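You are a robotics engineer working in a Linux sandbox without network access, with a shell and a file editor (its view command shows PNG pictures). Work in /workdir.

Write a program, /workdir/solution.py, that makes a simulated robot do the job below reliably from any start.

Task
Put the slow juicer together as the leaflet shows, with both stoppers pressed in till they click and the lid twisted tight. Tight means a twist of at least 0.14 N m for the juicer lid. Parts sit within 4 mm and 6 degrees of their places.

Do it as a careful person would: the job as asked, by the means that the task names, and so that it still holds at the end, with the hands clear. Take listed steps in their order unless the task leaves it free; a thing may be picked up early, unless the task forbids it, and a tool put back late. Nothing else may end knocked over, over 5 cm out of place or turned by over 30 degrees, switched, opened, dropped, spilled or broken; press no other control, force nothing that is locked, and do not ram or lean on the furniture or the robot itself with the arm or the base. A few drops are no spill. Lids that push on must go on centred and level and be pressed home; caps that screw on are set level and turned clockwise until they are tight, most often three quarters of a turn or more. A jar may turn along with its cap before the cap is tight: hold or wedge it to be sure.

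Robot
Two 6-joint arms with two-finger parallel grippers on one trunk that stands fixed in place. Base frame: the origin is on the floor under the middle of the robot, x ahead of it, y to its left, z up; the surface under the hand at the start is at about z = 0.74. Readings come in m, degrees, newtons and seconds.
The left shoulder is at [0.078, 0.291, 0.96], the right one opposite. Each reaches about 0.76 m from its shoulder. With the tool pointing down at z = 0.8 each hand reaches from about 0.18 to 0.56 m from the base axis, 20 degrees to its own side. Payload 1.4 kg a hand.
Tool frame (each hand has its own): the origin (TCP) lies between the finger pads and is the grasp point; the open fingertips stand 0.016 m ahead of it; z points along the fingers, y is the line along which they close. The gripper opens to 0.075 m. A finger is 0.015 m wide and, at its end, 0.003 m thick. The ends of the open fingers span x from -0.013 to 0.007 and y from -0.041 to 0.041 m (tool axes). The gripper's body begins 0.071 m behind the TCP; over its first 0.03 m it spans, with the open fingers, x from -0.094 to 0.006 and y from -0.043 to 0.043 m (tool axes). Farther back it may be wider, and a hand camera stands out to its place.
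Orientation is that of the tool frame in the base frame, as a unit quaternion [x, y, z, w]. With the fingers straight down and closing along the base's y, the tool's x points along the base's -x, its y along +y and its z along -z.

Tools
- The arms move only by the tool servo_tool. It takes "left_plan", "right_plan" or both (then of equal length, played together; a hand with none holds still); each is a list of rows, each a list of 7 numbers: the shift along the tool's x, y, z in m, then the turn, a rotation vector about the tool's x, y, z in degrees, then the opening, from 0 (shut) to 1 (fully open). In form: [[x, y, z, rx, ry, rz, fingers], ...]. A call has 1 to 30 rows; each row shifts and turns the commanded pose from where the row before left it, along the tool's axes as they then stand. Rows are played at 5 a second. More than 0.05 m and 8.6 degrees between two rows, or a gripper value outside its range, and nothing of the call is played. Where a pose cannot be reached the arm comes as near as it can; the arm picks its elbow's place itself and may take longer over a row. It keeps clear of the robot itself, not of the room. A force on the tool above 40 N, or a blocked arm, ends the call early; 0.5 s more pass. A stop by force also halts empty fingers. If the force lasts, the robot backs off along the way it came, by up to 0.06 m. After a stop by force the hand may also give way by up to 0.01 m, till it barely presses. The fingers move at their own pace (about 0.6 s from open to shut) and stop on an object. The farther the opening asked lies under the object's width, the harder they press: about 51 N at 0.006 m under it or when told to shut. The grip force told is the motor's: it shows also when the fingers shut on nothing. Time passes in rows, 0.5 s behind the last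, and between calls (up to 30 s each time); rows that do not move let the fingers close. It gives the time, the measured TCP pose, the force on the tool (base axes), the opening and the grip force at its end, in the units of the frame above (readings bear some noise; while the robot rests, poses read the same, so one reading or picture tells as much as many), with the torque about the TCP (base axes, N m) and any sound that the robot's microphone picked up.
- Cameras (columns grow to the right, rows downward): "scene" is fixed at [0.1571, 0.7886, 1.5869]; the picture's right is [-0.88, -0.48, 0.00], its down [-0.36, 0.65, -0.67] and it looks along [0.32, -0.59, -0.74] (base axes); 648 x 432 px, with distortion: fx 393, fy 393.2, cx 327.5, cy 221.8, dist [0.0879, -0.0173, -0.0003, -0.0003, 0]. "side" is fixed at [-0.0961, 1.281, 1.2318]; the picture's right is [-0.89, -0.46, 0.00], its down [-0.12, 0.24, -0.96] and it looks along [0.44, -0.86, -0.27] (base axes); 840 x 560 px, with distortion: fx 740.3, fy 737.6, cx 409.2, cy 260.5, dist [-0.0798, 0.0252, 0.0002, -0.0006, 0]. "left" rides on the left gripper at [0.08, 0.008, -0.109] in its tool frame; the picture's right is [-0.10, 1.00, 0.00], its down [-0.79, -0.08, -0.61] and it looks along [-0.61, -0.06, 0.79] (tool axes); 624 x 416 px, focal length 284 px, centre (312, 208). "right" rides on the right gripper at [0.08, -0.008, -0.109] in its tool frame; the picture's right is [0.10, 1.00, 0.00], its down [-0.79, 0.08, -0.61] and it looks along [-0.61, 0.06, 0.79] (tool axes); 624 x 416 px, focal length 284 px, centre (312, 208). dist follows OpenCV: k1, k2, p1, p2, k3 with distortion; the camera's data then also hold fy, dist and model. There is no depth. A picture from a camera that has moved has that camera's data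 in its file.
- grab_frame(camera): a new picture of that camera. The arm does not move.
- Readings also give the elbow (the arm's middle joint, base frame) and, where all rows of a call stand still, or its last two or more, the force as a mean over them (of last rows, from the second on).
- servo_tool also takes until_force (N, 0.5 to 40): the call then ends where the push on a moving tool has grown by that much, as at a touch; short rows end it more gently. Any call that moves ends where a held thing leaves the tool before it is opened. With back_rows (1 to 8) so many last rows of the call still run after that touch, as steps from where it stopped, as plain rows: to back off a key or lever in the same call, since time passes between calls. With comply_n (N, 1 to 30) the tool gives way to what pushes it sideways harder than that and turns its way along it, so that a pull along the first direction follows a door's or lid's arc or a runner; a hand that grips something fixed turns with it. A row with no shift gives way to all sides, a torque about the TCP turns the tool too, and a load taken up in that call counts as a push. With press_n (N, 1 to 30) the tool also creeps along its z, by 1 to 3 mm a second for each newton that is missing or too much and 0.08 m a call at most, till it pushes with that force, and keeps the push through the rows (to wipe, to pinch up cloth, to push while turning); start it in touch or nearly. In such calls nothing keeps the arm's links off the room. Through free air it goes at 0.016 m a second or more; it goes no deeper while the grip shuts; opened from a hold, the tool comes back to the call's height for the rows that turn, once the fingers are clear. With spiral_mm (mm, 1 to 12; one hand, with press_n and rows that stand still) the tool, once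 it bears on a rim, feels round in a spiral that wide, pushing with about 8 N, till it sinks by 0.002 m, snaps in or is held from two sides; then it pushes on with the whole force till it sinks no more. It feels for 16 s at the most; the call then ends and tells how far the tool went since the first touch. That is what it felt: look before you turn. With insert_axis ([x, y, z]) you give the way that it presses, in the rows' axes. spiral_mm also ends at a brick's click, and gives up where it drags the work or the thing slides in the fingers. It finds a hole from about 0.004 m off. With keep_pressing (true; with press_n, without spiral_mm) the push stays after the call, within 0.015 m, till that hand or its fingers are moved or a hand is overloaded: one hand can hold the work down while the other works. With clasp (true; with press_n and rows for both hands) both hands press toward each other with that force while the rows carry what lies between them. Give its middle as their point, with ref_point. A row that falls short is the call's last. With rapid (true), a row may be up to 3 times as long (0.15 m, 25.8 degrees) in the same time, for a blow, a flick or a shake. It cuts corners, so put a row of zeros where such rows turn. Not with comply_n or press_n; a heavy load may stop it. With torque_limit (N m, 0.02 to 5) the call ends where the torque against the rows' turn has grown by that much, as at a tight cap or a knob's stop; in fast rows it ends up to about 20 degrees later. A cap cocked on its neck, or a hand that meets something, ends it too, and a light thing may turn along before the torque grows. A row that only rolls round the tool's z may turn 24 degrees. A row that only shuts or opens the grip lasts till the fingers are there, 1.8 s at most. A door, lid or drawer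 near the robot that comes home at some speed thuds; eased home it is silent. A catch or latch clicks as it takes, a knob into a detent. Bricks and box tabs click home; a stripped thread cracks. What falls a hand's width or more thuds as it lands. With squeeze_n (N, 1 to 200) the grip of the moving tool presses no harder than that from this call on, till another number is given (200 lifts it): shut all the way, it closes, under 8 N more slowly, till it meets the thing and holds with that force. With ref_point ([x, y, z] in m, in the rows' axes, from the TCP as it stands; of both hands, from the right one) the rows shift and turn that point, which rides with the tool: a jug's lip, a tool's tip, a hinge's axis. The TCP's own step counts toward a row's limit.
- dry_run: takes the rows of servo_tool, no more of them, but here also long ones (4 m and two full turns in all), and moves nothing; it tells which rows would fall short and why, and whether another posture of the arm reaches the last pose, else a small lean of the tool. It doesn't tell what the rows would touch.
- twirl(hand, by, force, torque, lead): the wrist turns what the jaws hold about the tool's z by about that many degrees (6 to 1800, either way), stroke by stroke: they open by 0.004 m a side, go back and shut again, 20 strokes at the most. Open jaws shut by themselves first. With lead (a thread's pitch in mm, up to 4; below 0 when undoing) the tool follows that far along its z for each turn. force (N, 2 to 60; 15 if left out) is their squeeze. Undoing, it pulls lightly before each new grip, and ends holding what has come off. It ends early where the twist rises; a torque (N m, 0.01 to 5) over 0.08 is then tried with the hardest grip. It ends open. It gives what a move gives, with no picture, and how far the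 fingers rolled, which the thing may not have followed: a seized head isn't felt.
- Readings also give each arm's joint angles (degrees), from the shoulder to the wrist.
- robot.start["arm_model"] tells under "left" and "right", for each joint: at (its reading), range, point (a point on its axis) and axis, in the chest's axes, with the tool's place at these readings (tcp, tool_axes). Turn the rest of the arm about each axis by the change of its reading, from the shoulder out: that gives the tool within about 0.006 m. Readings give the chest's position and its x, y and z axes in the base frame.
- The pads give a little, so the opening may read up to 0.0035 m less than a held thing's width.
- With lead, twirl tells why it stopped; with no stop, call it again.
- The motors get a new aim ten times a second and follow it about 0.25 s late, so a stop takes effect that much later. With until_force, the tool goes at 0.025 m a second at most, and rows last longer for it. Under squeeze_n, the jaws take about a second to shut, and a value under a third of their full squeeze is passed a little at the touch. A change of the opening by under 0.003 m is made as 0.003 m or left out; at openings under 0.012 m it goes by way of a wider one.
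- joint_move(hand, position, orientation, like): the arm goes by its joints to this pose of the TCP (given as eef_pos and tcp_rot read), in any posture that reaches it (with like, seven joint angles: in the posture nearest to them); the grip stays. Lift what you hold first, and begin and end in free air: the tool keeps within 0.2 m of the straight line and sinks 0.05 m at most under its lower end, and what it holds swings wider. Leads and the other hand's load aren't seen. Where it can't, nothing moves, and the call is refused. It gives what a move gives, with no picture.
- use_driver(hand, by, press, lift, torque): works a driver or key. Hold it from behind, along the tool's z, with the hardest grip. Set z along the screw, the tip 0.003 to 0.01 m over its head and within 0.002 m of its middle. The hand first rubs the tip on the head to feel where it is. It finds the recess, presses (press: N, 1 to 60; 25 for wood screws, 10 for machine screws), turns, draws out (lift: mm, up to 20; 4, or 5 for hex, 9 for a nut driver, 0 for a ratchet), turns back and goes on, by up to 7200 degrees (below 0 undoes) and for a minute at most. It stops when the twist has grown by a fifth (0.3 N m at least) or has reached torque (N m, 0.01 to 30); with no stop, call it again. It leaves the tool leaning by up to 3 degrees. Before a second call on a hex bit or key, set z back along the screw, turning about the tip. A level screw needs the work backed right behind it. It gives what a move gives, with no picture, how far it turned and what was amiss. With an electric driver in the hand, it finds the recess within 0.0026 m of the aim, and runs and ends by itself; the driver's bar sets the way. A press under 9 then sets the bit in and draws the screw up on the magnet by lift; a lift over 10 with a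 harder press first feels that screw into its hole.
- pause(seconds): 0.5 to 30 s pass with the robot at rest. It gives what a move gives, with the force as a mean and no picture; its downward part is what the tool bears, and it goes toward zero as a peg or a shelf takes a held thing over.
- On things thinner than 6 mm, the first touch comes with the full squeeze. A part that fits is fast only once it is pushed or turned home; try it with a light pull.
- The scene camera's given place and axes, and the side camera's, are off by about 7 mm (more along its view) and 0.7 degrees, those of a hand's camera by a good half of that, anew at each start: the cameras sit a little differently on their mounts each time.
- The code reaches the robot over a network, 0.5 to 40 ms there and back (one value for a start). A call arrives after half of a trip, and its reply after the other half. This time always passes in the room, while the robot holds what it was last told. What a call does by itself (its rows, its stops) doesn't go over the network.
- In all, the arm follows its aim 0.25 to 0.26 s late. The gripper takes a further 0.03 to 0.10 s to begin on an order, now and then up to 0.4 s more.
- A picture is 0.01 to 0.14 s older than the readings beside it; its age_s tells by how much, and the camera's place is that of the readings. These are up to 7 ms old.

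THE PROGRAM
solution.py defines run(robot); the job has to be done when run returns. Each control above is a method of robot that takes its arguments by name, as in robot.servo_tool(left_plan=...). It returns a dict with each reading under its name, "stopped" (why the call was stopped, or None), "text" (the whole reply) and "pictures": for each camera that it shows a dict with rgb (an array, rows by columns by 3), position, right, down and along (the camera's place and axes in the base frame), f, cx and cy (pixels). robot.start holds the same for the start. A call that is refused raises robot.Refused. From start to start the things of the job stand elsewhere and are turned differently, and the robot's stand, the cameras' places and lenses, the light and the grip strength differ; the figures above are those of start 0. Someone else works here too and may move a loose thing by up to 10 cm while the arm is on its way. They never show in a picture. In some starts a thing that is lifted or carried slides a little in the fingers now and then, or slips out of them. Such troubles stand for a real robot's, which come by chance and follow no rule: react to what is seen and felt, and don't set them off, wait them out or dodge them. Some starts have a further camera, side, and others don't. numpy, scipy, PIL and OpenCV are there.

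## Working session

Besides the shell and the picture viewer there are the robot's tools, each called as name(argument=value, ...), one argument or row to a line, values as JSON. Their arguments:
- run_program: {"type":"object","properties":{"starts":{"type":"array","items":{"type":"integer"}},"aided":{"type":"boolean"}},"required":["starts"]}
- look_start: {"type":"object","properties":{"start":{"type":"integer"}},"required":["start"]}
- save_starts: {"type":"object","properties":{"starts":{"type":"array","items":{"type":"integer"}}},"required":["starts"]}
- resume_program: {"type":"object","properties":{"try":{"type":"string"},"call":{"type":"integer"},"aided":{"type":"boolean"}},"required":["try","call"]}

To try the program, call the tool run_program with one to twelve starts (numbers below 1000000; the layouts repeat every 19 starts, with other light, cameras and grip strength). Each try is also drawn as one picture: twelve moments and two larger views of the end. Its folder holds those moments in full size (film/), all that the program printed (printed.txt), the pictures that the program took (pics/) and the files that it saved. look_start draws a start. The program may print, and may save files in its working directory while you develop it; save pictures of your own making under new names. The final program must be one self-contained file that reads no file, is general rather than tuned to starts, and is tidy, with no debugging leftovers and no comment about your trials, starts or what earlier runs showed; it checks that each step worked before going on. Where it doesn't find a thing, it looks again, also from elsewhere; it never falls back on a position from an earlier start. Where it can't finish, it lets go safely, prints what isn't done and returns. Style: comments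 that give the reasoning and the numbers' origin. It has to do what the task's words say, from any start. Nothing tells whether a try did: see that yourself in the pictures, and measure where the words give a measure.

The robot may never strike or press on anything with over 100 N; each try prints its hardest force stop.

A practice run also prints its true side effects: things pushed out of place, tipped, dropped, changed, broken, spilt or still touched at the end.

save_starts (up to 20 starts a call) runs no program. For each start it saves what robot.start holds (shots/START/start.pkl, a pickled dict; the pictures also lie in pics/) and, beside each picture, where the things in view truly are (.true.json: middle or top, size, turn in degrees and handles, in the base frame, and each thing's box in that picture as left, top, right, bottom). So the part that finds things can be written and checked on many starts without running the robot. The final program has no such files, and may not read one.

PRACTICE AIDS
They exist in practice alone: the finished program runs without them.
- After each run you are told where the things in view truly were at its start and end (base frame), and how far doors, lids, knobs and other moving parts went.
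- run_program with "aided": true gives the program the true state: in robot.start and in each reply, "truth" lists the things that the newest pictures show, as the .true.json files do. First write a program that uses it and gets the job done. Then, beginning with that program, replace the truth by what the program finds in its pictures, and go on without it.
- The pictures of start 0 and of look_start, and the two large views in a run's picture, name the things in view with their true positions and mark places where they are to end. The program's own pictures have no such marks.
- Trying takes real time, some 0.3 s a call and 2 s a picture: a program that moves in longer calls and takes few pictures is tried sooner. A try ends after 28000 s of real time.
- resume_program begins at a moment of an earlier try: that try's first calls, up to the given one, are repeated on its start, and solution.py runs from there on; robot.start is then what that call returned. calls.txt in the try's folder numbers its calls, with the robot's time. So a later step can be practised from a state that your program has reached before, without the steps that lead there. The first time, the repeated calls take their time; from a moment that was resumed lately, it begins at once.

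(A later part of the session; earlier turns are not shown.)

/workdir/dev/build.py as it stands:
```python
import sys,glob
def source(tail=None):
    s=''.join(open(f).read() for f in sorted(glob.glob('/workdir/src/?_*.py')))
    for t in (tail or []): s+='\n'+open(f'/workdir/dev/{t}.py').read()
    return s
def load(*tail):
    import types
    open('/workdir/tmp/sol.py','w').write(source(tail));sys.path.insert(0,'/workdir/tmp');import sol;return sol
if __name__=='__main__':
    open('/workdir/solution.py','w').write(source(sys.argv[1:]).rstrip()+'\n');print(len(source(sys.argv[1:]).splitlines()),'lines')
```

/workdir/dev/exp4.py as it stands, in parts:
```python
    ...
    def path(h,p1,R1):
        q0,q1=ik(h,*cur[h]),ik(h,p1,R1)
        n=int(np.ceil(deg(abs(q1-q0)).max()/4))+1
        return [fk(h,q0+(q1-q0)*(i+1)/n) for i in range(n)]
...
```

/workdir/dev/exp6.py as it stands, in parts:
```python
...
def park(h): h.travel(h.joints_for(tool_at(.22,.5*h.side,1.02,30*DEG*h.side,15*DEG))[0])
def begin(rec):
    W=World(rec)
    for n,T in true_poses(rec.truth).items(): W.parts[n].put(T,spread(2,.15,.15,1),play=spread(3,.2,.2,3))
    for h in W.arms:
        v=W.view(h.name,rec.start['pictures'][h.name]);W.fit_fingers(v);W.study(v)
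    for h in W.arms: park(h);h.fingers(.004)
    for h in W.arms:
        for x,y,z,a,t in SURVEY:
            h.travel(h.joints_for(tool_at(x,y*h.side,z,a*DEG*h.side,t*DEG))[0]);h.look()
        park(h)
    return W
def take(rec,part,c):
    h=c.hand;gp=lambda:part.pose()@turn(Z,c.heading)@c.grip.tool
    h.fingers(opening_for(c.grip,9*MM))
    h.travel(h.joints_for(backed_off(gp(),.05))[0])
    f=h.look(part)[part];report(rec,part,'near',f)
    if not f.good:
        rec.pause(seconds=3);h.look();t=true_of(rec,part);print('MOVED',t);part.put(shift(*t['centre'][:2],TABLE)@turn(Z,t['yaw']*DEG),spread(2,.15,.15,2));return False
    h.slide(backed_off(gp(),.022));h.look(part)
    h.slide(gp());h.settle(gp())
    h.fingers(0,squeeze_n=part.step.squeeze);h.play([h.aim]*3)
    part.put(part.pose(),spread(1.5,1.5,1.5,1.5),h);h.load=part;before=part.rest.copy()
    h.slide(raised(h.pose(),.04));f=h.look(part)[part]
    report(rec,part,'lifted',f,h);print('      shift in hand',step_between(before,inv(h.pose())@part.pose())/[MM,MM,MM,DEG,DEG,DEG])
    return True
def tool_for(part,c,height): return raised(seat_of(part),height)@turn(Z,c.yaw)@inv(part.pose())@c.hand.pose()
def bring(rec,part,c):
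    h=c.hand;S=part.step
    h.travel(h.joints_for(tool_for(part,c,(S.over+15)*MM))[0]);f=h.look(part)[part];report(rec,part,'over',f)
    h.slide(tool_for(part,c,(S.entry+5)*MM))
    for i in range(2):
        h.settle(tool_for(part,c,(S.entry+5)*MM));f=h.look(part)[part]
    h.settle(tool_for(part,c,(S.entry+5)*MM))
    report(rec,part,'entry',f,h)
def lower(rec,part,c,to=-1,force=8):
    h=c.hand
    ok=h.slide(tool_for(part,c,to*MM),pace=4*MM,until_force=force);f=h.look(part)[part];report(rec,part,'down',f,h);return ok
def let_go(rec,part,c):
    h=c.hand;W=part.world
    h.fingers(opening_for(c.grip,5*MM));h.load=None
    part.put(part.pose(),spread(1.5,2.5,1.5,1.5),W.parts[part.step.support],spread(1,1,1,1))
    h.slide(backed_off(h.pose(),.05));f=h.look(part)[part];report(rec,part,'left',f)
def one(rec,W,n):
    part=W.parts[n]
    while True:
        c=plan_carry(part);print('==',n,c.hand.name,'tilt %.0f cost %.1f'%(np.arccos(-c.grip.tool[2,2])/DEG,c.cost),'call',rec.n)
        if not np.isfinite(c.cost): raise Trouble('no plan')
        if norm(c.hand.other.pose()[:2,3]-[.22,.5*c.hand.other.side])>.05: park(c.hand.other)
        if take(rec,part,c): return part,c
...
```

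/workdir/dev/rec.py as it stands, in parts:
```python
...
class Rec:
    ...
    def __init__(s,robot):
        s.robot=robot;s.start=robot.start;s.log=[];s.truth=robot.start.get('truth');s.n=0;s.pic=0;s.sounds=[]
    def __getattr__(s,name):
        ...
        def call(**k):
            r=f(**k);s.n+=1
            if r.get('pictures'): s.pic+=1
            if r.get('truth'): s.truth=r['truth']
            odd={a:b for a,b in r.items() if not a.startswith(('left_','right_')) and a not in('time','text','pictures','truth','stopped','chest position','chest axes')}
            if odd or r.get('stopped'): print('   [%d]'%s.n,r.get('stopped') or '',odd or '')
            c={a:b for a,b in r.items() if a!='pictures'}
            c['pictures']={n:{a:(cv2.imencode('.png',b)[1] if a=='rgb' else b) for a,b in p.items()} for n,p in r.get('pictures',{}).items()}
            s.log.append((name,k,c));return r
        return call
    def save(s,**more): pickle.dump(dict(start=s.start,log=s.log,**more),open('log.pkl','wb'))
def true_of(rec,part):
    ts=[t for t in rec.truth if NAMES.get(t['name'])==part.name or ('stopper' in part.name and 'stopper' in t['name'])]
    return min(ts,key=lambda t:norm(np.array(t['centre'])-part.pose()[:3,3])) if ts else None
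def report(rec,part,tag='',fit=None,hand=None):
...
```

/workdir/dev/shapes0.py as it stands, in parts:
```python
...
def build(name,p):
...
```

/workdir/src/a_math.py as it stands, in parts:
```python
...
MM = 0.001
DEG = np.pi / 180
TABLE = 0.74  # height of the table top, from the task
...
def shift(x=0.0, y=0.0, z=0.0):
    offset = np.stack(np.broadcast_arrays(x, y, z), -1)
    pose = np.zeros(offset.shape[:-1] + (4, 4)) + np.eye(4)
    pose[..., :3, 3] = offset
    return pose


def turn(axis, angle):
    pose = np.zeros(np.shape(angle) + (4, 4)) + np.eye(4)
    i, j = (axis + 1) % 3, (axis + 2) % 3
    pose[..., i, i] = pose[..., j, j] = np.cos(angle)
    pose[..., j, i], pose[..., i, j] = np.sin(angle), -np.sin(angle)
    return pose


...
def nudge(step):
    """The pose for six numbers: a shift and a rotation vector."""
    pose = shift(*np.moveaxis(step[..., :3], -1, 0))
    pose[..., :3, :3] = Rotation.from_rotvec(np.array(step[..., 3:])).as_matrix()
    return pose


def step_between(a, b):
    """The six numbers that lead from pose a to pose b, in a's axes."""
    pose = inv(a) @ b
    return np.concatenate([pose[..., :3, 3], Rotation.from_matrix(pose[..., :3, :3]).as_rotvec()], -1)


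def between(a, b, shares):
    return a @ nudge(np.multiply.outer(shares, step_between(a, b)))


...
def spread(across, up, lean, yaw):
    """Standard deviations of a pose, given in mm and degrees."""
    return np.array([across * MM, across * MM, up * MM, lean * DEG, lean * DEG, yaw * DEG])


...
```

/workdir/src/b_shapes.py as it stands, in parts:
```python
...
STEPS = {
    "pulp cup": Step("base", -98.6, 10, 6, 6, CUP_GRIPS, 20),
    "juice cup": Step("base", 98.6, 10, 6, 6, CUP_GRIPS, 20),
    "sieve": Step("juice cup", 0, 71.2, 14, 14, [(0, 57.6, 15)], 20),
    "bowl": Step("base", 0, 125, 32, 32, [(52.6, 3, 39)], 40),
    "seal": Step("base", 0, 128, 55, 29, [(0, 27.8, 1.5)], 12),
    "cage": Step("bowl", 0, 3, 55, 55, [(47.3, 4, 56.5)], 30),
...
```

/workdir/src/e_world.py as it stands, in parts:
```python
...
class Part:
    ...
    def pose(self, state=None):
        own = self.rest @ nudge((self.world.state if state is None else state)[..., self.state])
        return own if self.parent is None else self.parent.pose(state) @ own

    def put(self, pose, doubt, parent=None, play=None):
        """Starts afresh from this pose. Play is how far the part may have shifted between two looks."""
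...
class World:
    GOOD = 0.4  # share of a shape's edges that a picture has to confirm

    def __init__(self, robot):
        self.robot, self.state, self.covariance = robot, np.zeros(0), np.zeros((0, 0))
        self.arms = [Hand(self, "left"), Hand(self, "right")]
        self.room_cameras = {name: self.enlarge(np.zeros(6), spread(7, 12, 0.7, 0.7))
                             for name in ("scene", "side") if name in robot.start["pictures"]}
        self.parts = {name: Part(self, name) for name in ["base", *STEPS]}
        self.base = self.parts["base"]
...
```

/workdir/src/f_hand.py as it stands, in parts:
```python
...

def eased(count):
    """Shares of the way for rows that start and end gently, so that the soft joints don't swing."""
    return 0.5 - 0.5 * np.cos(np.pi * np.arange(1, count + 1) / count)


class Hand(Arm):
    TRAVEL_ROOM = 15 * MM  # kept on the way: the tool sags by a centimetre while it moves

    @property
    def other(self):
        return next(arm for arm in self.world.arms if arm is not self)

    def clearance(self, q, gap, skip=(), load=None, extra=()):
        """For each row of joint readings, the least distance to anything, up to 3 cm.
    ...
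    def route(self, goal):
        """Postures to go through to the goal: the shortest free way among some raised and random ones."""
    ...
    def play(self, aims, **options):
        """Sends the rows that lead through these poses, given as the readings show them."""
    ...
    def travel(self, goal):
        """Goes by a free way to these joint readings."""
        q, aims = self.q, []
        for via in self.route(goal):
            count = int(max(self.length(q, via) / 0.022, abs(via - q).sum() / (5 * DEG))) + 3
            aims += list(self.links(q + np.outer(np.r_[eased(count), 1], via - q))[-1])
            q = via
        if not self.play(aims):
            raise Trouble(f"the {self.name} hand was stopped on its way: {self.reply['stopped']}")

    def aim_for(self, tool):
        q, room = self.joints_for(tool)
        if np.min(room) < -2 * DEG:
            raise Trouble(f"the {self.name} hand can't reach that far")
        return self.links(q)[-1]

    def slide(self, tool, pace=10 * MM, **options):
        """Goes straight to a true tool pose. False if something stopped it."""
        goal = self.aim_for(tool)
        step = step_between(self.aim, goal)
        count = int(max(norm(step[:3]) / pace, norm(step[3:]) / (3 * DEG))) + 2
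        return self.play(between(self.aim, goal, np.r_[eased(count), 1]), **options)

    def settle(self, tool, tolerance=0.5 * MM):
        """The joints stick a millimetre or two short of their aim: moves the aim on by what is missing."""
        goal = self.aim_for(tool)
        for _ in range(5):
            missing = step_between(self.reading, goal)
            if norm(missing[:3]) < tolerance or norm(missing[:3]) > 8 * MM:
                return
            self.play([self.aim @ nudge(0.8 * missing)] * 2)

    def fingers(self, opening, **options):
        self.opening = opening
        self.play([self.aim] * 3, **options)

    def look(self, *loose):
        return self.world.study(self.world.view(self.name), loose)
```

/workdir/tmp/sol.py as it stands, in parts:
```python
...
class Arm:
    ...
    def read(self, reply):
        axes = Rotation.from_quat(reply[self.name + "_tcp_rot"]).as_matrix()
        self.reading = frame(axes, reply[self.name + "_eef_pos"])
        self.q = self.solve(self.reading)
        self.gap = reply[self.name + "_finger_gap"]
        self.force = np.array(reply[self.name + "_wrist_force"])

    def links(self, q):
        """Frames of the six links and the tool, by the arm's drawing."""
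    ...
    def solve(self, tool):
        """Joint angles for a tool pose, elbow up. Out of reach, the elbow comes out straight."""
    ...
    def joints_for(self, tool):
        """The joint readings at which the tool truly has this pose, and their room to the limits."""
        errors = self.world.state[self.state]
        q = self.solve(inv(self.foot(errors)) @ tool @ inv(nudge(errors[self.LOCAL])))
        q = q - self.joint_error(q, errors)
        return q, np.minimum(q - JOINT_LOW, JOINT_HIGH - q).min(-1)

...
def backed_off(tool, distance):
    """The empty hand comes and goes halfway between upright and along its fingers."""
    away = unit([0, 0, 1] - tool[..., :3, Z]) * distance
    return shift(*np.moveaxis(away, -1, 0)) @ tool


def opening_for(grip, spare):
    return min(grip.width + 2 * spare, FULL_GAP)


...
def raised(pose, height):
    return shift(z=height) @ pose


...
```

View /workdir/tmp/a.png

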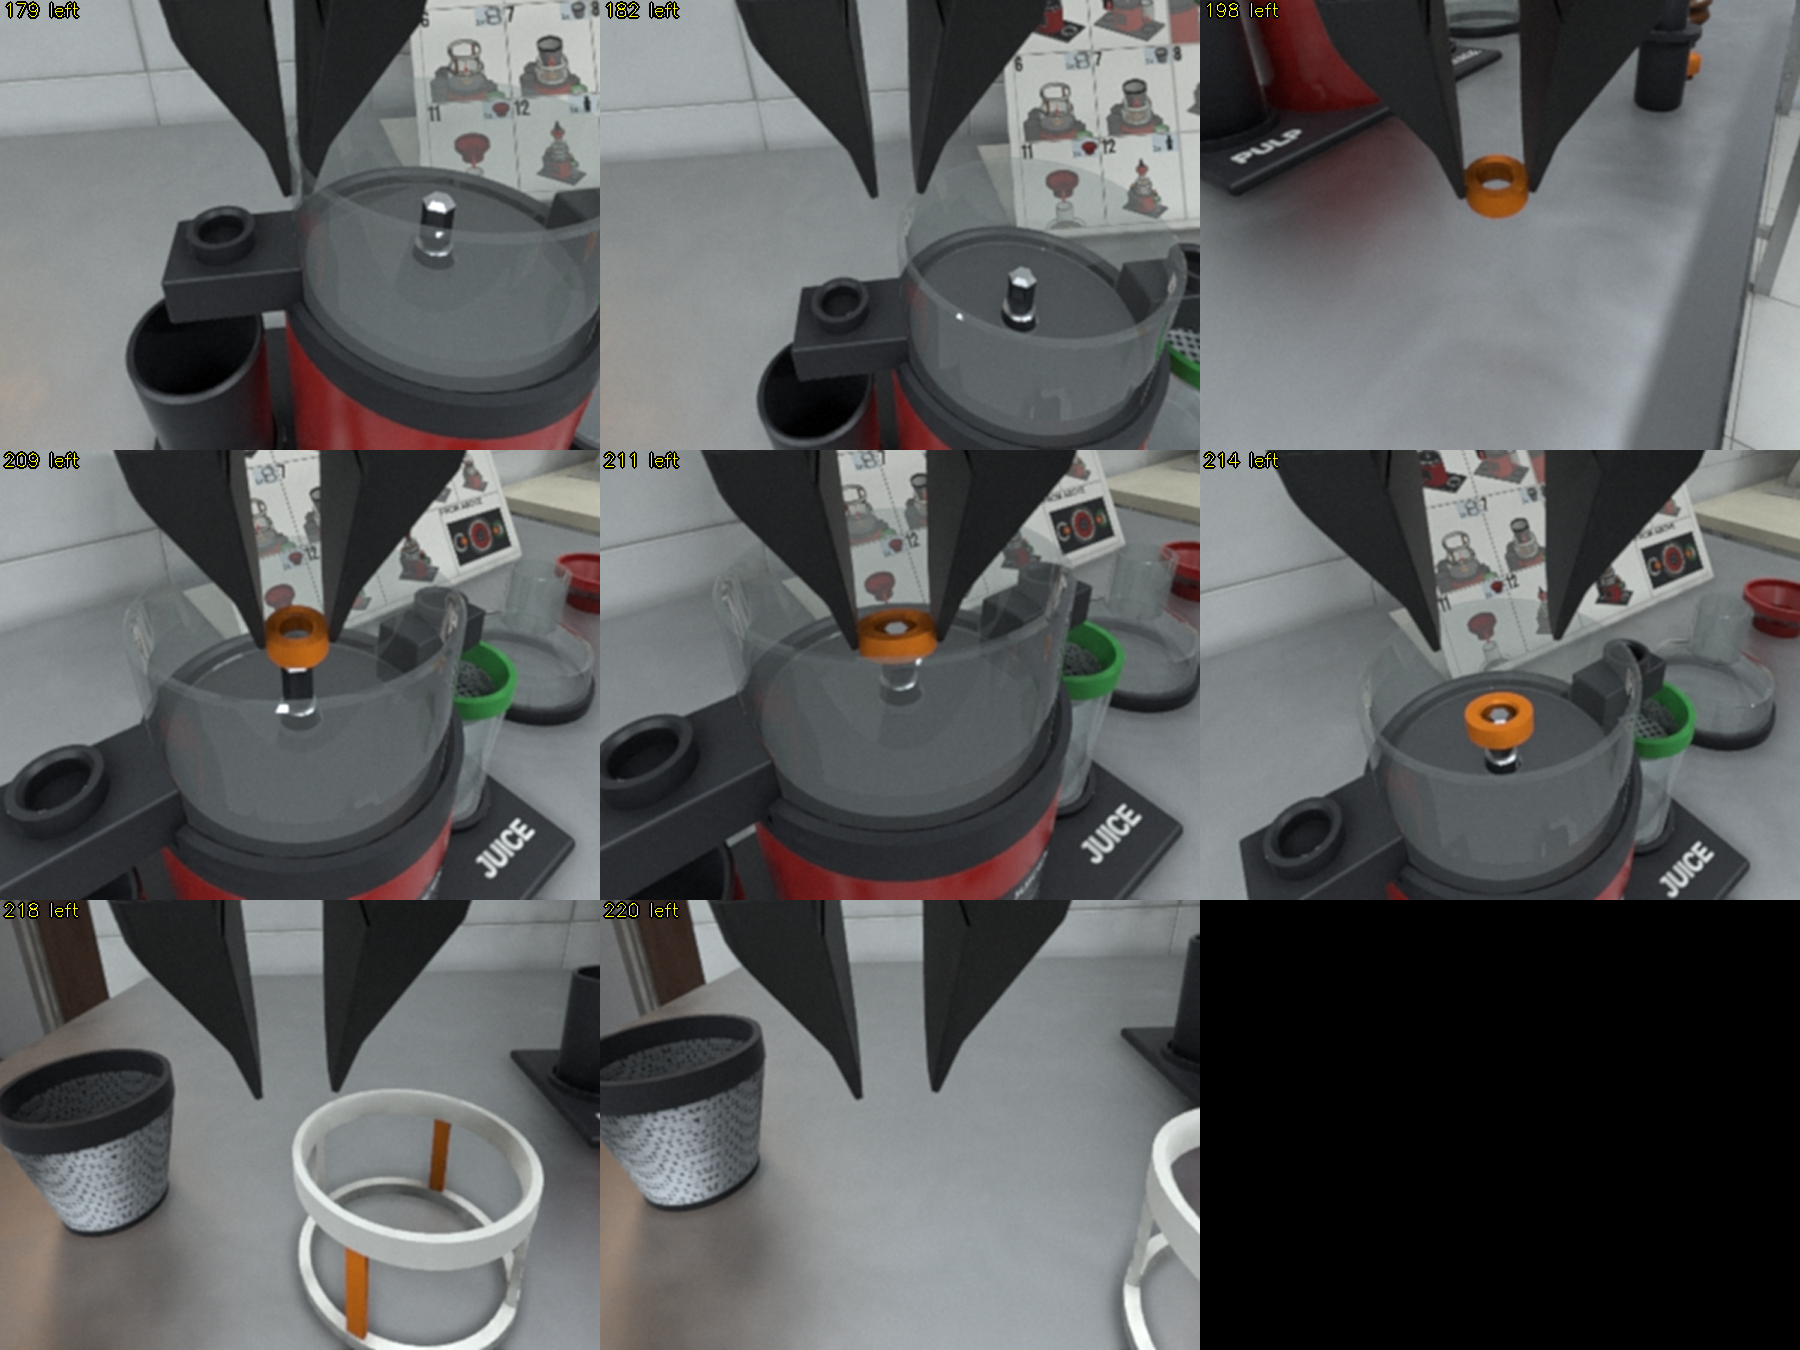

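```bash
cd /workdir; cat > tmp/x.py <<'E'
import sys,pickle,time;sys.path.insert(0,'dev')
import build;S=build.load('aid');globals().update(vars(S))
d=pickle.load(open('runs/008_start11/log.pkl','rb'))
class R: start=d['start']
W=World(R);np.set_printoptions(precision=2)
D={a.name:[] for a in W.arms}
for i,(n,k,r) in enumerate(d['log'],1):
    if n!='servo_tool': continue
    for a in W.arms:
        q0=a.q;a.read(r)
        if a.name+'_plan' in k:
            qa0=a.solve(a.aim)
            for row in k[a.name+'_plan']: a.aim=a.aim@nudge(np.array(row[:6])*[1,1,1,DEG,DEG,DEG])
            qa=a.solve(a.aim);D[a.name].append((i,len(k[a.name+'_plan']),(a.q-q0)/DEG,(qa-a.q)/DEG,(qa-qa0)/DEG,(a.aim[:3,3]-a.reading[:3,3])*1000))
for h,L in D.items():
    print(h)
    for j in range(6):
        for lo,hi,nm in((3,999,'big'),(.3,3,'mid'),(.05,.3,'small')):
            up=[x[3][j] for x in L if lo<x[2][j]<hi];dn=[x[3][j] for x in L if lo<-x[2][j]<hi]
            print('  J%d %5s +: %5.2f±%.2f -: %5.2f±%.2f'%(j+1,nm,np.median(up),np.std(up),np.median(dn),np.std(dn)),end='')
        print()
for x in D['left']:
    if 55<x[0]<70 or 159<x[0]<177 or 220<x[0]<228: print(x[0],x[1],'cmd',x[4],'moved',x[2],'lag',x[3],x[5].round(1))
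E
timeout 60 python3 tmp/x.py 2>&1 | grep -v Warn
```

```text
  return _methods._mean(a, axis=axis, dtype=dtype,
  ret = ret.dtype.type(ret / rcount)
  ret = _var(a, axis=axis, dtype=dtype, out=out, ddof=ddof,
  arrmean = um.true_divide(arrmean, div, out=arrmean,
  ret = ret.dtype.type(ret / rcount)
left
  J1   big +:  0.13±0.11 -: -0.05±0.13  J1   mid +:  0.16±0.11 -: -0.06±0.00  J1 small +:  0.03±0.09 -:  0.09±0.09
  J2   big +: -0.05±1.69 -: -0.11±1.39  J2   mid +: -0.23±1.81 -: -0.37±1.84  J2 small +: -0.26±2.45 -: -0.23±0.54
  J3   big +:  0.21±1.87 -:  0.19±2.95  J3   mid +:  0.43±2.56 -:  0.51±2.65  J3 small +:  0.53±2.10 -:  0.36±0.38
  J4   big +: -0.08±2.88 -: -0.31±3.26  J4   mid +: -0.48±3.37 -: -0.20±3.04  J4 small +: -0.40±2.29 -: -0.94±3.62
  J5   big +:  0.17±0.14 -: -0.05±0.13  J5   mid +:  0.05±0.12 -: -0.01±0.24  J5 small +:  0.01±0.20 -:  0.07±0.15
  J6   big +:  0.13±0.13 -: -0.20±0.14  J6   mid +:  0.04±0.13 -: -0.10±0.18  J6 small +: -0.03±0.18 -:  0.04±0.13
right
  J1   big +:  0.05±0.19 -: -0.12±0.18  J1   mid +: -0.13±0.00 -: -0.04±0.00  J1 small +: -0.12±0.07 -: -0.07±0.13
  J2   big +:  0.16±0.21 -: -0.01±0.16  J2   mid +:  0.20±0.21 -:   nan±nan  J2 small +:  0.15±0.20 -: -0.01±0.13
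  J3   big +:  0.20±0.21 -:  0.07±0.38  J3   mid +:  0.09±0.24 -: -0.10±0.17  J3 small +: -0.08±0.37 -: -0.04±0.18
  J4   big +: -0.07±0.31 -: -0.45±0.25  J4   mid +: -0.17±0.20 -: -0.25±0.28  J4 small +: -0.21±0.19 -: -0.04±0.22
  J5   big +:  0.25±0.19 -: -0.13±0.14  J5   mid +: -0.09±0.10 -:  0.02±0.14  J5 small +: -0.16±0.19 -:  0.02±0.17
  J6   big +:  0.05±0.20 -: -0.17±0.22  J6   mid +:   nan±nan -: -0.27±0.14  J6 small +: -0.08±0.12 -: -0.10±0.16
56 4 cmd [ 0.12  0.96  1.24 -2.26 -0.02  0.08] moved [-0.02  1.02  1.12 -2.26 -0.16 -0.01] lag [ 0.11 -0.26  0.3  -0.24 -0.02 -0.07] [-0.6 -0.8  0.8]
57 2 cmd [ 0.09 -0.21  0.24 -0.19 -0.02 -0.05] moved [ 0.02 -0.04  0.01  0.02  0.01  0.02] lag [ 0.19 -0.43  0.54 -0.46 -0.05 -0.14] [-1.1 -1.3  1.2]
58 2 cmd [ 0.08 -0.18  0.24 -0.21 -0.02 -0.07] moved [ 0.12 -0.36  0.63 -0.52 -0.06 -0.14] lag [ 0.15 -0.26  0.15 -0.15 -0.01 -0.06] [-0.2 -1.2  1.4]
59 2 cmd [-0.02  0.1  -0.27  0.21  0.02  0.05] moved [0. 0. 0. 0. 0. 0.] lag [ 0.13 -0.15 -0.12  0.06  0.01 -0.01] [ 0.4 -1.2  1.7]
60 2 cmd [-0.02  0.11 -0.27  0.21  0.02  0.05] moved [ 0.06  0.21 -0.83  0.75  0.02 -0.08] lag [ 0.06 -0.26  0.45 -0.48  0.01  0.11] [-0.5 -0.4  0.3]
61 2 cmd [-0.06 -0.06  0.4  -0.4   0.01  0.11] moved [-0.04  0.01  0.15 -0.01  0.02 -0.02] lag [ 0.03 -0.33  0.7  -0.86  0.    0.25] [-0.4 -0.3  0.1]
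63 2 cmd [-0.04 -0.09  0.33 -0.43 -0.06  0.03] moved [-0.1  -0.2   1.   -1.19  0.01  0.35] lag [ 0.09 -0.21  0.02 -0.11 -0.07 -0.07] [ 0.4 -1.   1.7]
64 2 cmd [ 0.04  0.07 -0.47  0.52 -0.07 -0.25] moved [ 0.1   0.01 -0.08  0.02  0.02  0.05] lag [ 0.03 -0.15 -0.37  0.4  -0.16 -0.36] [ 0.9 -0.8  2.6]
65 2 cmd [-0.04  0.07 -0.41  0.51 -0.08 -0.28] moved [-0.09  0.19 -1.09  1.01 -0.24 -0.42] lag [ 0.08 -0.27  0.31 -0.1   0.   -0.23] [-1.  -0.3  0.6]
66 2 cmd [ 0.03 -0.08  0.46 -0.3   0.11  0.05] moved [ 0.08 -0.03  0.34  0.03  0.1   0.04] lag [ 0.03 -0.32  0.43 -0.44  0.01 -0.22] [-0.1 -0.   0.8]
67 2 cmd [-0.03 -0.06  0.19 -0.33  0.03  0.02] moved [-0.   -0.12  0.56 -0.69  0.06 -0.02] lag [ 0.   -0.25  0.06 -0.07 -0.02 -0.18] [ 0.5 -0.1  1.8]
69 2 cmd [-0.04  0.01 -0.23  0.17 -0.03  0.05] moved [-0.05  0.02 -0.18 -0.06 -0.04  0.01] lag [ 0.01 -0.27  0.    0.17 -0.   -0.14] [-0.   0.   1.8]
160 4 cmd [ 0.03 -0.39  3.06 -2.64  0.24  0.09] moved [-0.   -0.02  2.06 -1.94  0.22  0.08] lag [ 0.19 -0.63  1.04 -1.02  0.16  0.37] [-0.1 -1.5  0.5]
161 2 cmd [ 0.15 -0.49  0.82 -0.81  0.13  0.3 ] moved [ 0.04 -0.17  0.66 -0.46  0.08  0.38] lag [ 0.29 -0.96  1.2  -1.37  0.21  0.28] [ 0.4 -2.5  2.7]
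162 2 cmd [ 0.12 -0.37  0.31 -0.45  0.07 -0.01] moved [ 0.23 -0.53  0.63 -0.72  0.08 -0.08] lag [ 0.18 -0.8   0.88 -1.1   0.2   0.35] [ 0.8 -1.7  2.9]
163 2 cmd [-0.07  0.05 -0.19  0.12 -0.    0.05] moved [-0.02  0.02 -0.11  0.1   0.04  0.21] lag [ 0.13 -0.78  0.8  -1.08  0.16  0.19] [ 1.1 -1.4  3.1]
164 2 cmd [-0.05  0.03 -0.11  0.04 -0.03 -0.12] moved [0. 0. 0. 0. 0. 0.] lag [ 0.08 -0.75  0.7  -1.04  0.14  0.08] [ 1.5 -1.1  3.4]
165 2 cmd [-0.05  0.03 -0.11  0.04 -0.03 -0.11] moved [-0.1   0.06 -0.33  0.16  0.03  0.  ] lag [ 0.13 -0.79  0.92 -1.15  0.08 -0.04] [ 0.9 -1.4  2.6]
167 2 cmd [ 0.02  0.04  0.06  0.02  0.03 -0.09] moved [-0.01  0.02 -0.09 -0.04  0.02 -0.14] lag [ 0.16 -0.77  1.08 -1.1   0.08  0.01] [ 0.1 -1.3  1.6]
168 2 cmd [0.03 0.02 0.13 0.05 0.01 0.02] moved [ 0.   -0.26  0.81 -0.39  0.08  0.12] lag [ 0.18 -0.49  0.4  -0.67  0.01 -0.09] [ 0.5 -1.9  2.4]
169 2 cmd [ 0.03  0.22 -0.5   0.35 -0.05 -0.08] moved [ 0.13  0.13 -0.24  0.12  0.03  0.01] lag [ 0.08 -0.39  0.15 -0.44 -0.06 -0.18] [ 0.8 -1.3  2.8]
170 2 cmd [-0.08  0.12 -0.31  0.26 -0.07 -0.08] moved [-0.22  0.31 -1.03  0.74 -0.23 -0.17] lag [ 0.23 -0.58  0.87 -0.92  0.09 -0.09] [-0.1 -1.7  1. ]
171 2 cmd [ 0.1  -0.12  0.5  -0.33  0.11  0.05] moved [ 0.22  0.04  0.42 -0.24  0.22  0.08] lag [ 0.11 -0.74  0.94 -1.01 -0.01 -0.11] [ 0.3 -1.1  2. ]
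173 2 cmd [-0.07 -0.17  0.19 -0.14 -0.07 -0.02] moved [ 0.02  0.18 -0.35  0.22  0.11  0.  ] lag [ 0.03 -1.09  1.49 -1.37 -0.19 -0.13] [-0.  -0.7  2.2]
174 2 cmd [-0.08 -0.31  0.47 -0.31 -0.15 -0.02] moved [-0.13 -0.52  0.99 -0.78 -0.14 -0.02] lag [ 0.08 -0.88  0.97 -0.91 -0.2  -0.13] [-0.3 -1.1  2.8]
175 2 cmd [ 0.03  0.1  -0.3   0.3  -0.04 -0.  ] moved [ 0.   -0.    0.03 -0.03  0.    0.  ] lag [ 0.1  -0.78  0.63 -0.58 -0.24 -0.13] [-0.6 -1.4  3.4]
176 2 cmd [ 0.03  0.1  -0.33  0.32 -0.04 -0.  ] moved [-0.03 -0.05 -0.06  0.1  -0.01 -0.03] lag [ 0.16 -0.63  0.36 -0.36 -0.27 -0.1 ] [-0.7 -1.9  3.4]
221 5 cmd [ 0.05  6.77  0.64 -7.38 -0.02 -0.02] moved [ 0.1   6.03  1.22 -7.25  0.05  0.09] lag [-0.13  5.97  2.89 -9.18 -0.09  0.03] [ -1.1   0.1 -25.5]
222 2 cmd [ 0.08  0.13  0.32 -0.55  0.18  0.13] moved [-0.04  0.37  0.29 -0.66 -0.02 -0.04] lag [-0.    5.73  2.91 -9.07  0.11  0.19] [ -1.2  -0.  -24.6]
223 2 cmd [ 0.12 -0.25  0.13  0.02  0.19  0.15] moved [ 0.22 -0.49  0.56 -0.46  0.47  0.34] lag [-0.11  5.98  2.48 -8.59 -0.17 -0.  ] [ -0.6  -0.1 -24.3]
224 2 cmd [-0.06  0.08 -0.33  0.46 -0.19 -0.12] moved [-0.02  0.05 -0.35  0.32 -0.26 -0.07] lag [-0.15  6.01  2.51 -8.45 -0.09 -0.05] [ -1.4   0.2 -24.9]
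225 2 cmd [-0.04  0.1  -0.06  0.16  0.02 -0.06] moved [-0.09  0.09 -0.35  0.63  0.01  0.02] lag [-0.1   6.02  2.8  -8.92 -0.08 -0.13] [ -1.6   0.1 -25.6]
226 2 cmd [ 0.03  0.09  0.21 -0.39  0.01 -0.08] moved [-0.05  0.01  0.27 -0.16  0.02  0.07] lag [-0.03  6.1   2.74 -9.15 -0.09 -0.28] [ -0.6   0.  -25.3]
227 3 cmd [ 0.  0.  0.  0.  0. -0.] moved [ 0.08  0.17  0.04 -0.21 -0.02 -0.15] lag [-0.11  5.93  2.7  -8.94 -0.07 -0.13] [ -0.8   0.3 -24.7]
```

```bash
cd /workdir && python3 - <<'E'
s=open('src/f_hand.py').read()
a=s.index('def eased');b=s.index('class Hand')
s=s[:a]+'''def eased(length):
    """Shares of a way that is so many full rows long; it starts and ends gently, or the soft joints swing."""
    count = int(length) + 3
    speed = np.minimum(np.minimum(np.arange(count), np.arange(count)[::-1]) + 0.7, 2.5)
    return np.cumsum(speed) / speed.sum()


'''+s[b:]
a=s.index('        q, aims = self.q, []');b=s.index('        if not self.play(aims):')
s=s[:a]+'''        q, aims = self.q, []
        for via in self.route(goal):
            # A row may be 0.05 m and 8.6 degrees long; a load is carried at three quarters of that pace.
            tools = self.links(np.linspace(q, via, 21))[-1]
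            steps = 20 * step_between(tools[:-1], tools[1:]) / np.repeat([0.046, 8 * DEG], 3)
            length = norm(steps.reshape(-1, 3), axis=1).max() / (0.75 if self.load else 1)
            aims += list(self.links(q + np.outer(np.r_[eased(length), 1], via - q))[-1])
            q = via
'''+s[b:]
s=s.replace('''        count = int(max(norm(step[:3]) / pace, norm(step[3:]) / (3 * DEG))) + 2
        return self.play(between(self.aim, goal, np.r_[eased(count), 1]), **options)''','''        length = max(norm(step[:3]) / pace, norm(step[3:]) / (5 * DEG))
        return self.play(between(self.aim, goal, eased(length)), **options)''').replace("pace=10 * MM","pace=20 * MM")
a=s.index('    def settle');b=s.index('    def fingers')
s=s[:a]+'''    def settle(self, tool, up=1.5 * MM):
        """The joints stick a millimetre or two short of their aim: moves the aim on by what is missing."""
        goal = self.aim_for(tool)
        for _ in range(4):
            missing = goal[:3, 3] - self.reading[:3, 3]
            if norm(missing[:2]) < 0.6 * MM and abs(missing[Z]) < up or norm(missing) > 12 * MM:
                return
            self.play([shift(*0.7 * missing) @ self.aim])

'''+s[b:]
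s=s.replace("self.play([self.aim] * 3, **options)","self.play([self.aim], **options)")
open('src/f_hand.py','w').write(s)
s=open('src/b_shapes.py').read()
s=s.replace('-98.6, 10, 6, 6','-98.6, 12, 4, 4').replace('98.6, 10, 6, 6','98.6, 12, 4, 4').replace("[(0, 27.8, 1.5)], 12","[(0, 27.8, 1.5)], 3")
open('src/b_shapes.py','w').write(s)
s=open('dev/rec.py').read()
s=s.replace("if not a.startswith(('left_','right_')) and a not in(","if not a.startswith(('left_','right_')) and 'allow a turn' not in a and a not in('taken',")
s=s.replace("s.sounds=[]","s.marks={}").replace("log=s.log,","log=s.log,marks=s.marks,")
s+='''
def mark(rec,W):
    nm=lambda p:p and p.name
    rec.marks[rec.n]=dict(state=W.state.copy(),cov=W.covariance.copy(),fix=[p for s_,p in W.fixtures],
        parts={n:dict({k:v for k,v in vars(p).items() if k not in('world','shape','step','parent')},parent=nm(p.parent)) for n,p in W.parts.items()},
        arms={a.name:dict(aim=a.aim,opening=a.opening,q_seen=a.q_seen,load=nm(a.load)) for a in W.arms})
def restore(rec):
    import base64,zlib
    m=pickle.loads(zlib.decompress(base64.b64decode(MARK)));rec.n=m['call'];rec.log=[('x',{},{'pictures':{}})]*rec.n
    rec.start=dict(m['start'],**{k:v for k,v in rec.start.items() if k!='pictures'});rec.truth=rec.truth or m['truth']
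    W=World(rec);W.state=m['state'];W.covariance=m['cov'];by={**W.parts,**{a.name:a for a in W.arms},None:None}
    for n,d in m['parts'].items(): vars(W.parts[n]).update(d,parent=by[d['parent']])
    for a in W.arms: d=m['arms'][a.name];vars(a).update(d,load=by[d['load']])
    return W
'''
open('dev/rec.py','w').write(s)
s=open('dev/build.py').read()
s=s.replace("    for t in (tail or []): s+='\\n'+open(f'/workdir/dev/{t}.py').read()","""    for t in (tail or []):
        if '@' in t:
            import pickle,zlib,base64
            r,n=t.split('@');d=pickle.load(open(f'/workdir/runs/{r}/log.pkl','rb'));n=int(n);m=d['marks'][n];m['call']=n
            last=[e[2] for e in d['log'][:n] if 'left_eef_pos' in e[2]]
            m['start']={**d['start'],**(last[-1] if last else {}),'pictures':{k:None for k in d['start']['pictures']}};m['truth']=m['start'].get('truth')
            s+='\\nMARK=%r\\n'%base64.b64encode(zlib.compress(pickle.dumps(m)))
        else: s+='\\n'+open(f'/workdir/dev/{t}.py').read()""")
open('dev/build.py','w').write(s)
s=open('dev/exp6.py').read()
a=s.index("    h.fingers(opening_for(c.grip,9*MM))");b=s.index("    h.fingers(0,squeeze_n")
s=s[:a]+'''    h.opening=opening_for(c.grip,9*MM)
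    h.travel(h.joints_for(backed_off(gp(),.05))[0])
    for d in (.022,0,None):
        f=h.look(part)[part]
        if f.quality<.3:
            report(rec,part,'near',f);rec.pause(seconds=2);t=true_of(rec,part);print('MOVED',t['centre']);part.put(shift(*t['centre'][:2],TABLE)@turn(Z,t['yaw']*DEG),spread(2,.15,.15,2));h.slide(raised(h.pose(),.05));return False
        if d is not None: h.slide(backed_off(gp(),d))
    h.settle(gp(),1*MM)
'''+s[b:]
s=s.replace(";h.play([h.aim]*3)","").replace("for h in W.arms: park(h);h.fingers(.004)","for h in W.arms: h.opening=.004;park(h)")
s=s.replace("    while True:\n        c=plan","    mark(rec,W)\n    while True:\n        c=plan")
s=s.replace("""    for i in range(2):
        h.settle(tool_for(part,c,(S.entry+5)*MM));f=h.look(part)[part]
    h.settle""","""    f=h.look(part)[part]
    h.settle""").replace("S.entry+5","S.entry+4")
open('dev/exp6.py','w').write(s)
s=open('src/e_world.py').read()
s=s.replace("GOOD = 0.4 ","GOOD = 0.33 ")
open('src/e_world.py','w').write(s)
E
cat > dev/run6.py <<'E'
@guarded
def run(rec,box):
    W=begin(rec)
    for n in list(STEPS)[:9]:
        part,c=one(rec,W,n);bring(rec,part,c);mark(rec,W);lower(rec,part,c)
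        if 'stopper' in n:
            h=c.hand
            for i in range(10):
                h.play([raised(h.aim,-2*MM)]*2);report(rec,part,'press',None,h);t=true_of(rec,W.parts['bowl']);print('      bowl',t['tilt'],t['foot_top_z'],'lag',(h.aim-h.reading)[:3,3]*1000)
                if h.force[2]>28 or t['tilt']>3: break
            h.aim=h.reading;h.play([h.aim]);h.look(part)
        let_go(rec,part,c)
    mark(rec,W)
E
python3 dev/build.py aid rec exp6 run6; python3 -c "import solution"
```

```text
1239 lines
```

run_program(
  starts=[11,7],
  aided=true,
)

```text
start 11: the program ran to its end; ended at 213 s after 173 calls; force stops 0; side effects: none; picture: runs/009_start11/film.png
truly, at the start (base frame, m): juicer base middle [0.501, 0.04, 0.818], turned -89.0 degrees; juice cup middle [0.355, -0.394, 0.783], turned -177.0 degrees; pulp cup middle [0.367, 0.052, 0.783], turned -112.0 degrees; cup sieve middle [0.373, -0.115, 0.752], turned 153.0 degrees; juicer bowl middle [0.577, 0.321, 0.769], turned -111.0 degrees; shaft seal middle [0.282, 0.148, 0.744], turned 118.0 degrees; wiper cage middle [0.342, 0.299, 0.773], turned -119.0 degrees; juicing screen middle [0.376, 0.461, 0.779], turned -4.0 degrees; auger middle [0.301, -0.22, 0.784], turned 60.0 degrees; hopper middle [0.564, -0.391, 0.762], turned 162.0 degrees; pusher middle [0.275, -0.052, 0.788], turned -124.0 degrees; spout stopper middle [0.388, -0.201, 0.75], turned -2.0 degrees; spout stopper middle [0.271, -0.118, 0.75], turned -99.0 degrees; juicer lid middle [0.541, -0.208, 0.792], turned 24.0 degrees
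truly, at the end (base frame, m): juicer base middle [0.501, 0.04, 0.818], turned -89.0 degrees; juice cup middle [0.502, -0.058, 0.795], turned -99.0 degrees; pulp cup middle [0.374, 0.056, 0.783], turned -129.0 degrees; cup sieve middle [0.501, -0.059, 0.836], turned 168.0 degrees; juicer bowl middle [0.501, 0.041, 0.894], turned -89.0 degrees; shaft seal middle [0.501, 0.04, 0.896], turned 145.0 degrees; wiper cage middle [0.501, 0.04, 0.902], turned -149.0 degrees; juicing screen middle [0.37, 0.446, 0.78], turned 5.0 degrees; auger middle [0.301, -0.22, 0.784], turned 60.0 degrees; hopper middle [0.564, -0.391, 0.762], turned 162.0 degrees; pusher middle [0.275, -0.052, 0.788], turned -124.0 degrees; spout stopper middle [0.388, -0.201, 0.75], turned -2.0 degrees; spout stopper middle [0.271, -0.118, 0.75], turned -99.0 degrees; juicer lid middle [0.541, -0.208, 0.792], turned 24.0 degrees
 [137] stopped in row 7 (left hand): the force on the tool changed by as much as was asked; the commanded pose now lies on the row's line, as far along as the tool got {'stopped in row 7 (left hand)': "the force on the tool changed by as much as was asked; the commanded pose now lies on the row's line, as far along as the tool got"}
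down      [138] est-seat [ 1.6 -1.2 20.3] lean 0.7 err [ 1.8 -1.2 -4.4] true foot 151 tilt 2 yaw 145.0 q 0.47 n 39 jar 14 gap 26.6 F [ 4. -2.  2.]
left      [141] est-seat [ 0.  -0.2 23.2] lean 1.1 err [ 0.2 -0.1 -1.5] true foot 151 tilt 2 yaw 145.0 q 0.75 n 59 jar 4
== cage left tilt 30 cost 3.4 call 141
lifted    [152] err [-0.7  0.5 -0.2] true foot 41 tilt 1 yaw -119.0 q 0.56 n 548 jar 0 gap 4.2 F [ 1. -0. -1.]
      shift in hand [ 0.2 -0.1  0.6  0.4 -0.3 -0.1]
over      [154] est-seat [ 0.3  0.7 70.6] lean 0.1 err [-0.1 -0.9 -1. ] true foot 199 tilt 0 yaw -148.0 q 0.52 n 542 jar 0
entry     [157] est-seat [-0.5  0.8 59.3] lean 0.3 err [-0.7  0.1 -1.2] true foot 188 tilt 0 yaw -148.0 q 0.53 n 541 jar 0 gap 4.2 F [-5.  3. -3.]
down      [159] est-seat [-0.2 -0.5  0.7] lean 0.1 err [-0.6 -0.  -0.8] true foot 129 tilt 0 yaw -149.0 q 0.48 n 529 jar 1 gap 4.2 F [ 3. -1.  5.]
left      [162] est-seat [-0.3 -0.5  1. ] lean 0.1 err [-0.9  0.  -0.6] true foot 129 tilt 0 yaw -149.0 q 0.57 n 499 jar 1
== screen left tilt 55 cost 5.7 call 162
lifted    [172] err [-12.9  25.7  25.7] true foot 8 tilt 6 yaw -3.0 q 0.07 n 189 jar -1 gap 0.0 F [-1.  0. -1.]
      shift in hand [-0.  0.  0.  0.  0.  0.]
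   [173] stopped in row 1 (left hand): the held thing left the tool; the commanded pose is now the measured one {'stopped in row 1 (left hand)': 'the held thing left the tool; the commanded pose is now the measured one'}
body(rec,box)
         ~~~~^^^^^^^^^
  File "solution.py", line 1231, in run
    part,c=one(rec,W,n);bring(rec,part,c);mark(rec,W);lower(rec,part,c)
                        ~~~~~^^^^^^^^^^^^
  File "solution.py", line 1197, in bring
    h.travel(h.joints_for(tool_for(part,c,(S.over+15)*MM))[0]);f=h.look(part)[part];report(rec,part,'over',f)
    ~~~~~~~~^^^^^^^^^^^^^^^^^^^^^^^^^^^^^^^^^^^^^^^^^^^^^^^^^^
  File "solution.py", line 973, in travel
    raise Trouble(f"the {self.name} hand was stopped on its way: {self.reply['stopped']}")
<run_path>.Trouble: the left hand was stopped on its way: stopped in row 1 (left hand): the held thing left the tool; the commanded pose is now the measured one

calls 173 pics 65 real 242 cpu 20

start 7: the program ran to its end; ended at 288 s after 240 calls; force stops 0; side effects: none; picture: runs/009_start7/film.png
truly, at the start (base frame, m): juicer base middle [0.555, 0.076, 0.818], turned -99.0 degrees; juice cup middle [0.385, -0.375, 0.783], turned -148.0 degrees; pulp cup middle [0.379, 0.2, 0.783], turned 104.0 degrees; cup sieve middle [0.389, 0.096, 0.752], turned 16.0 degrees; juicer bowl middle [0.597, 0.425, 0.769], turned -113.0 degrees; shaft seal middle [0.431, 0.009, 0.744], turned 71.0 degrees; wiper cage middle [0.363, 0.328, 0.773], turned -107.0 degrees; juicing screen middle [0.372, 0.502, 0.779], turned -151.0 degrees; auger middle [0.409, -0.091, 0.784], turned 83.0 degrees; hopper middle [0.592, -0.372, 0.762], turned -36.0 degrees; pusher middle [0.445, -0.255, 0.788], turned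 -8.0 degrees; spout stopper middle [0.316, 0.024, 0.75], turned -146.0 degrees; spout stopper middle [0.301, 0.12, 0.75], turned -37.0 degrees; juicer lid middle [0.599, -0.185, 0.792], turned -78.0 degrees
truly, at the end (base frame, m): juicer base middle [0.555, 0.076, 0.818], turned -99.0 degrees; juice cup middle [0.539, -0.02, 0.795], turned -89.0 degrees; pulp cup middle [0.57, 0.173, 0.795], turned 72.0 degrees; cup sieve middle [0.538, -0.02, 0.836], turned -8.0 degrees; juicer bowl middle [0.556, 0.077, 0.894], turned -100.0 degrees; shaft seal middle [0.555, 0.076, 0.895], turned 100.0 degrees; wiper cage middle [0.555, 0.077, 0.902], turned -139.0 degrees; juicing screen middle [0.555, 0.079, 0.908], turned 162.0 degrees; auger middle [0.554, 0.079, 0.944], turned 101.0 degrees; hopper middle [0.592, -0.372, 0.762], turned -36.0 degrees; pusher middle [0.445, -0.255, 0.788], turned -8.0 degrees; spout stopper middle [0.569, 0.156, 0.897], turned -112.0 degrees; spout stopper middle [0.301, 0.12, 0.75], turned -37.0 degrees; juicer lid middle [0.599, -0.185, 0.792], turned -78.0 degrees; juicer leaflet middle [0.836, -0.134, 0.873], turned -94.0 degrees
206
lifted    [219] err [-0.8 -1.2 -1.2] true foot 35 tilt 1 yaw -146.0 q 0.58 n 33 jar 2 gap 21.6 F [ 2. -2. -1.]
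      shift in hand [-0.2  0.9 -0.1 -1.  -0.3 -0. ]
over      [221] est-seat [ 3.4 -2.1 21.9] lean 1.1 err [ 1.9 -0.5 -2.2] true foot 168 tilt 2 yaw -119.0 q 0.49 n 33 jar 1
entry     [225] est-seat [ 0.6 -0.   9.7] lean 0.7 err [ 2.2 -1.4 -1.4] true foot 156 tilt 2 yaw -119.0 q 0.46 n 33 jar 1 gap 21.6 F [ 3. -1.  1.]
   [226] stopped in row 6 (left hand): the force on the tool changed by as much as was asked; the commanded pose now lies on the row's line, as far along as the tool got {'stopped in row 6 (left hand)': "the force on the tool changed by as much as was asked; the commanded pose now lies on the row's line, as far along as the tool got"}
down      [227] est-seat [ 3.7 -1.   4.3] lean 1.4 err [ 1.2 -1.4 -1.8] true foot 151 tilt 3 yaw -119.0 q 0.37 n 34 jar 0 gap 22.5 F [ 0. -1.  1.]
press     [228] est-seat [ 3.7 -0.8  2.9] lean 1.4 err [ 1.2 -1.2 -2.2] true foot 150 tilt 3 yaw -119.0 gap 22.5 F [-1.  1.  2.]
      bowl 0 [0.865, 0.923] lag [ 0.  -0.2 -0.6]
press     [229] est-seat [ 3.8 -0.9  2.2] lean 1.5 err [ 2.2 -1.3 -2.9] true foot 149 tilt 3 yaw -119.0 gap 22.5 F [-3. -0.  4.]
      bowl 0 [0.865, 0.923] lag [ 0.  -0.2 -1.9]
press     [230] est-seat [ 3.7 -0.6  1.7] lean 1.5 err [ 2.2 -1.  -3.4] true foot 149 tilt 3 yaw -119.0 gap 22.5 F [-1.  0.  7.]
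      bowl 0 [0.865, 0.924] lag [ 0.  -0.5 -3.4]
press     [231] est-seat [ 3.3 -1.  -1. ] lean 1.5 err [ 1.8 -1.4 -3.1] true foot 146 tilt 3 yaw -119.0 gap 22.5 F [-1.  2.  7.]
      bowl 0 [0.865, 0.924] lag [ 0.4  0.  -2.7]
press     [232] est-seat [ 3.5 -0.9 -1.4] lean 1.7 err [ 2.  -1.3 -3.6] true foot 146 tilt 3 yaw -119.0 gap 22.5 F [-2.  0.  9.]
      bowl 1 [0.864, 0.925] lag [ 0.3 -0.2 -4.2]
press     [233] est-seat [ 3.6 -0.5 -1.8] lean 1.7 err [ 2.1 -0.9 -4. ] true foot 146 tilt 3 yaw -119.0 gap 22.5 F [-4.  1.  9.]
      bowl 1 [0.864, 0.925] lag [ 0.2 -0.6 -5.8]
press     [234] est-seat [ 4.   0.1 -3.6] lean 1.9 err [ 1.4 -1.3 -4.7] true foot 145 tilt 3 yaw -118.0 gap 22.5 F [-3.  1. 12.]
      bowl 3 [0.862, 0.932] lag [-0.1 -1.1 -6. ]
press     [235] est-seat [ 3.9 -0.4 -4. ] lean 1.9 err [ 1.3 -1.8 -4.1] true foot 145 tilt 3 yaw -118.0 gap 22.5 F [-5.  2. 11.]
      bowl 4 [0.862, 0.933] lag [ 0.  -0.6 -7.6]
left      [240] est-seat [ 3.1 -0.4  0.3] lean 2.6 err [ 1.5 -0.7 -1.9] true foot 147 tilt 0 yaw -112.0 q 0.69 n 51 jar 1
calls 240 pics 85 real 397 cpu 25
```

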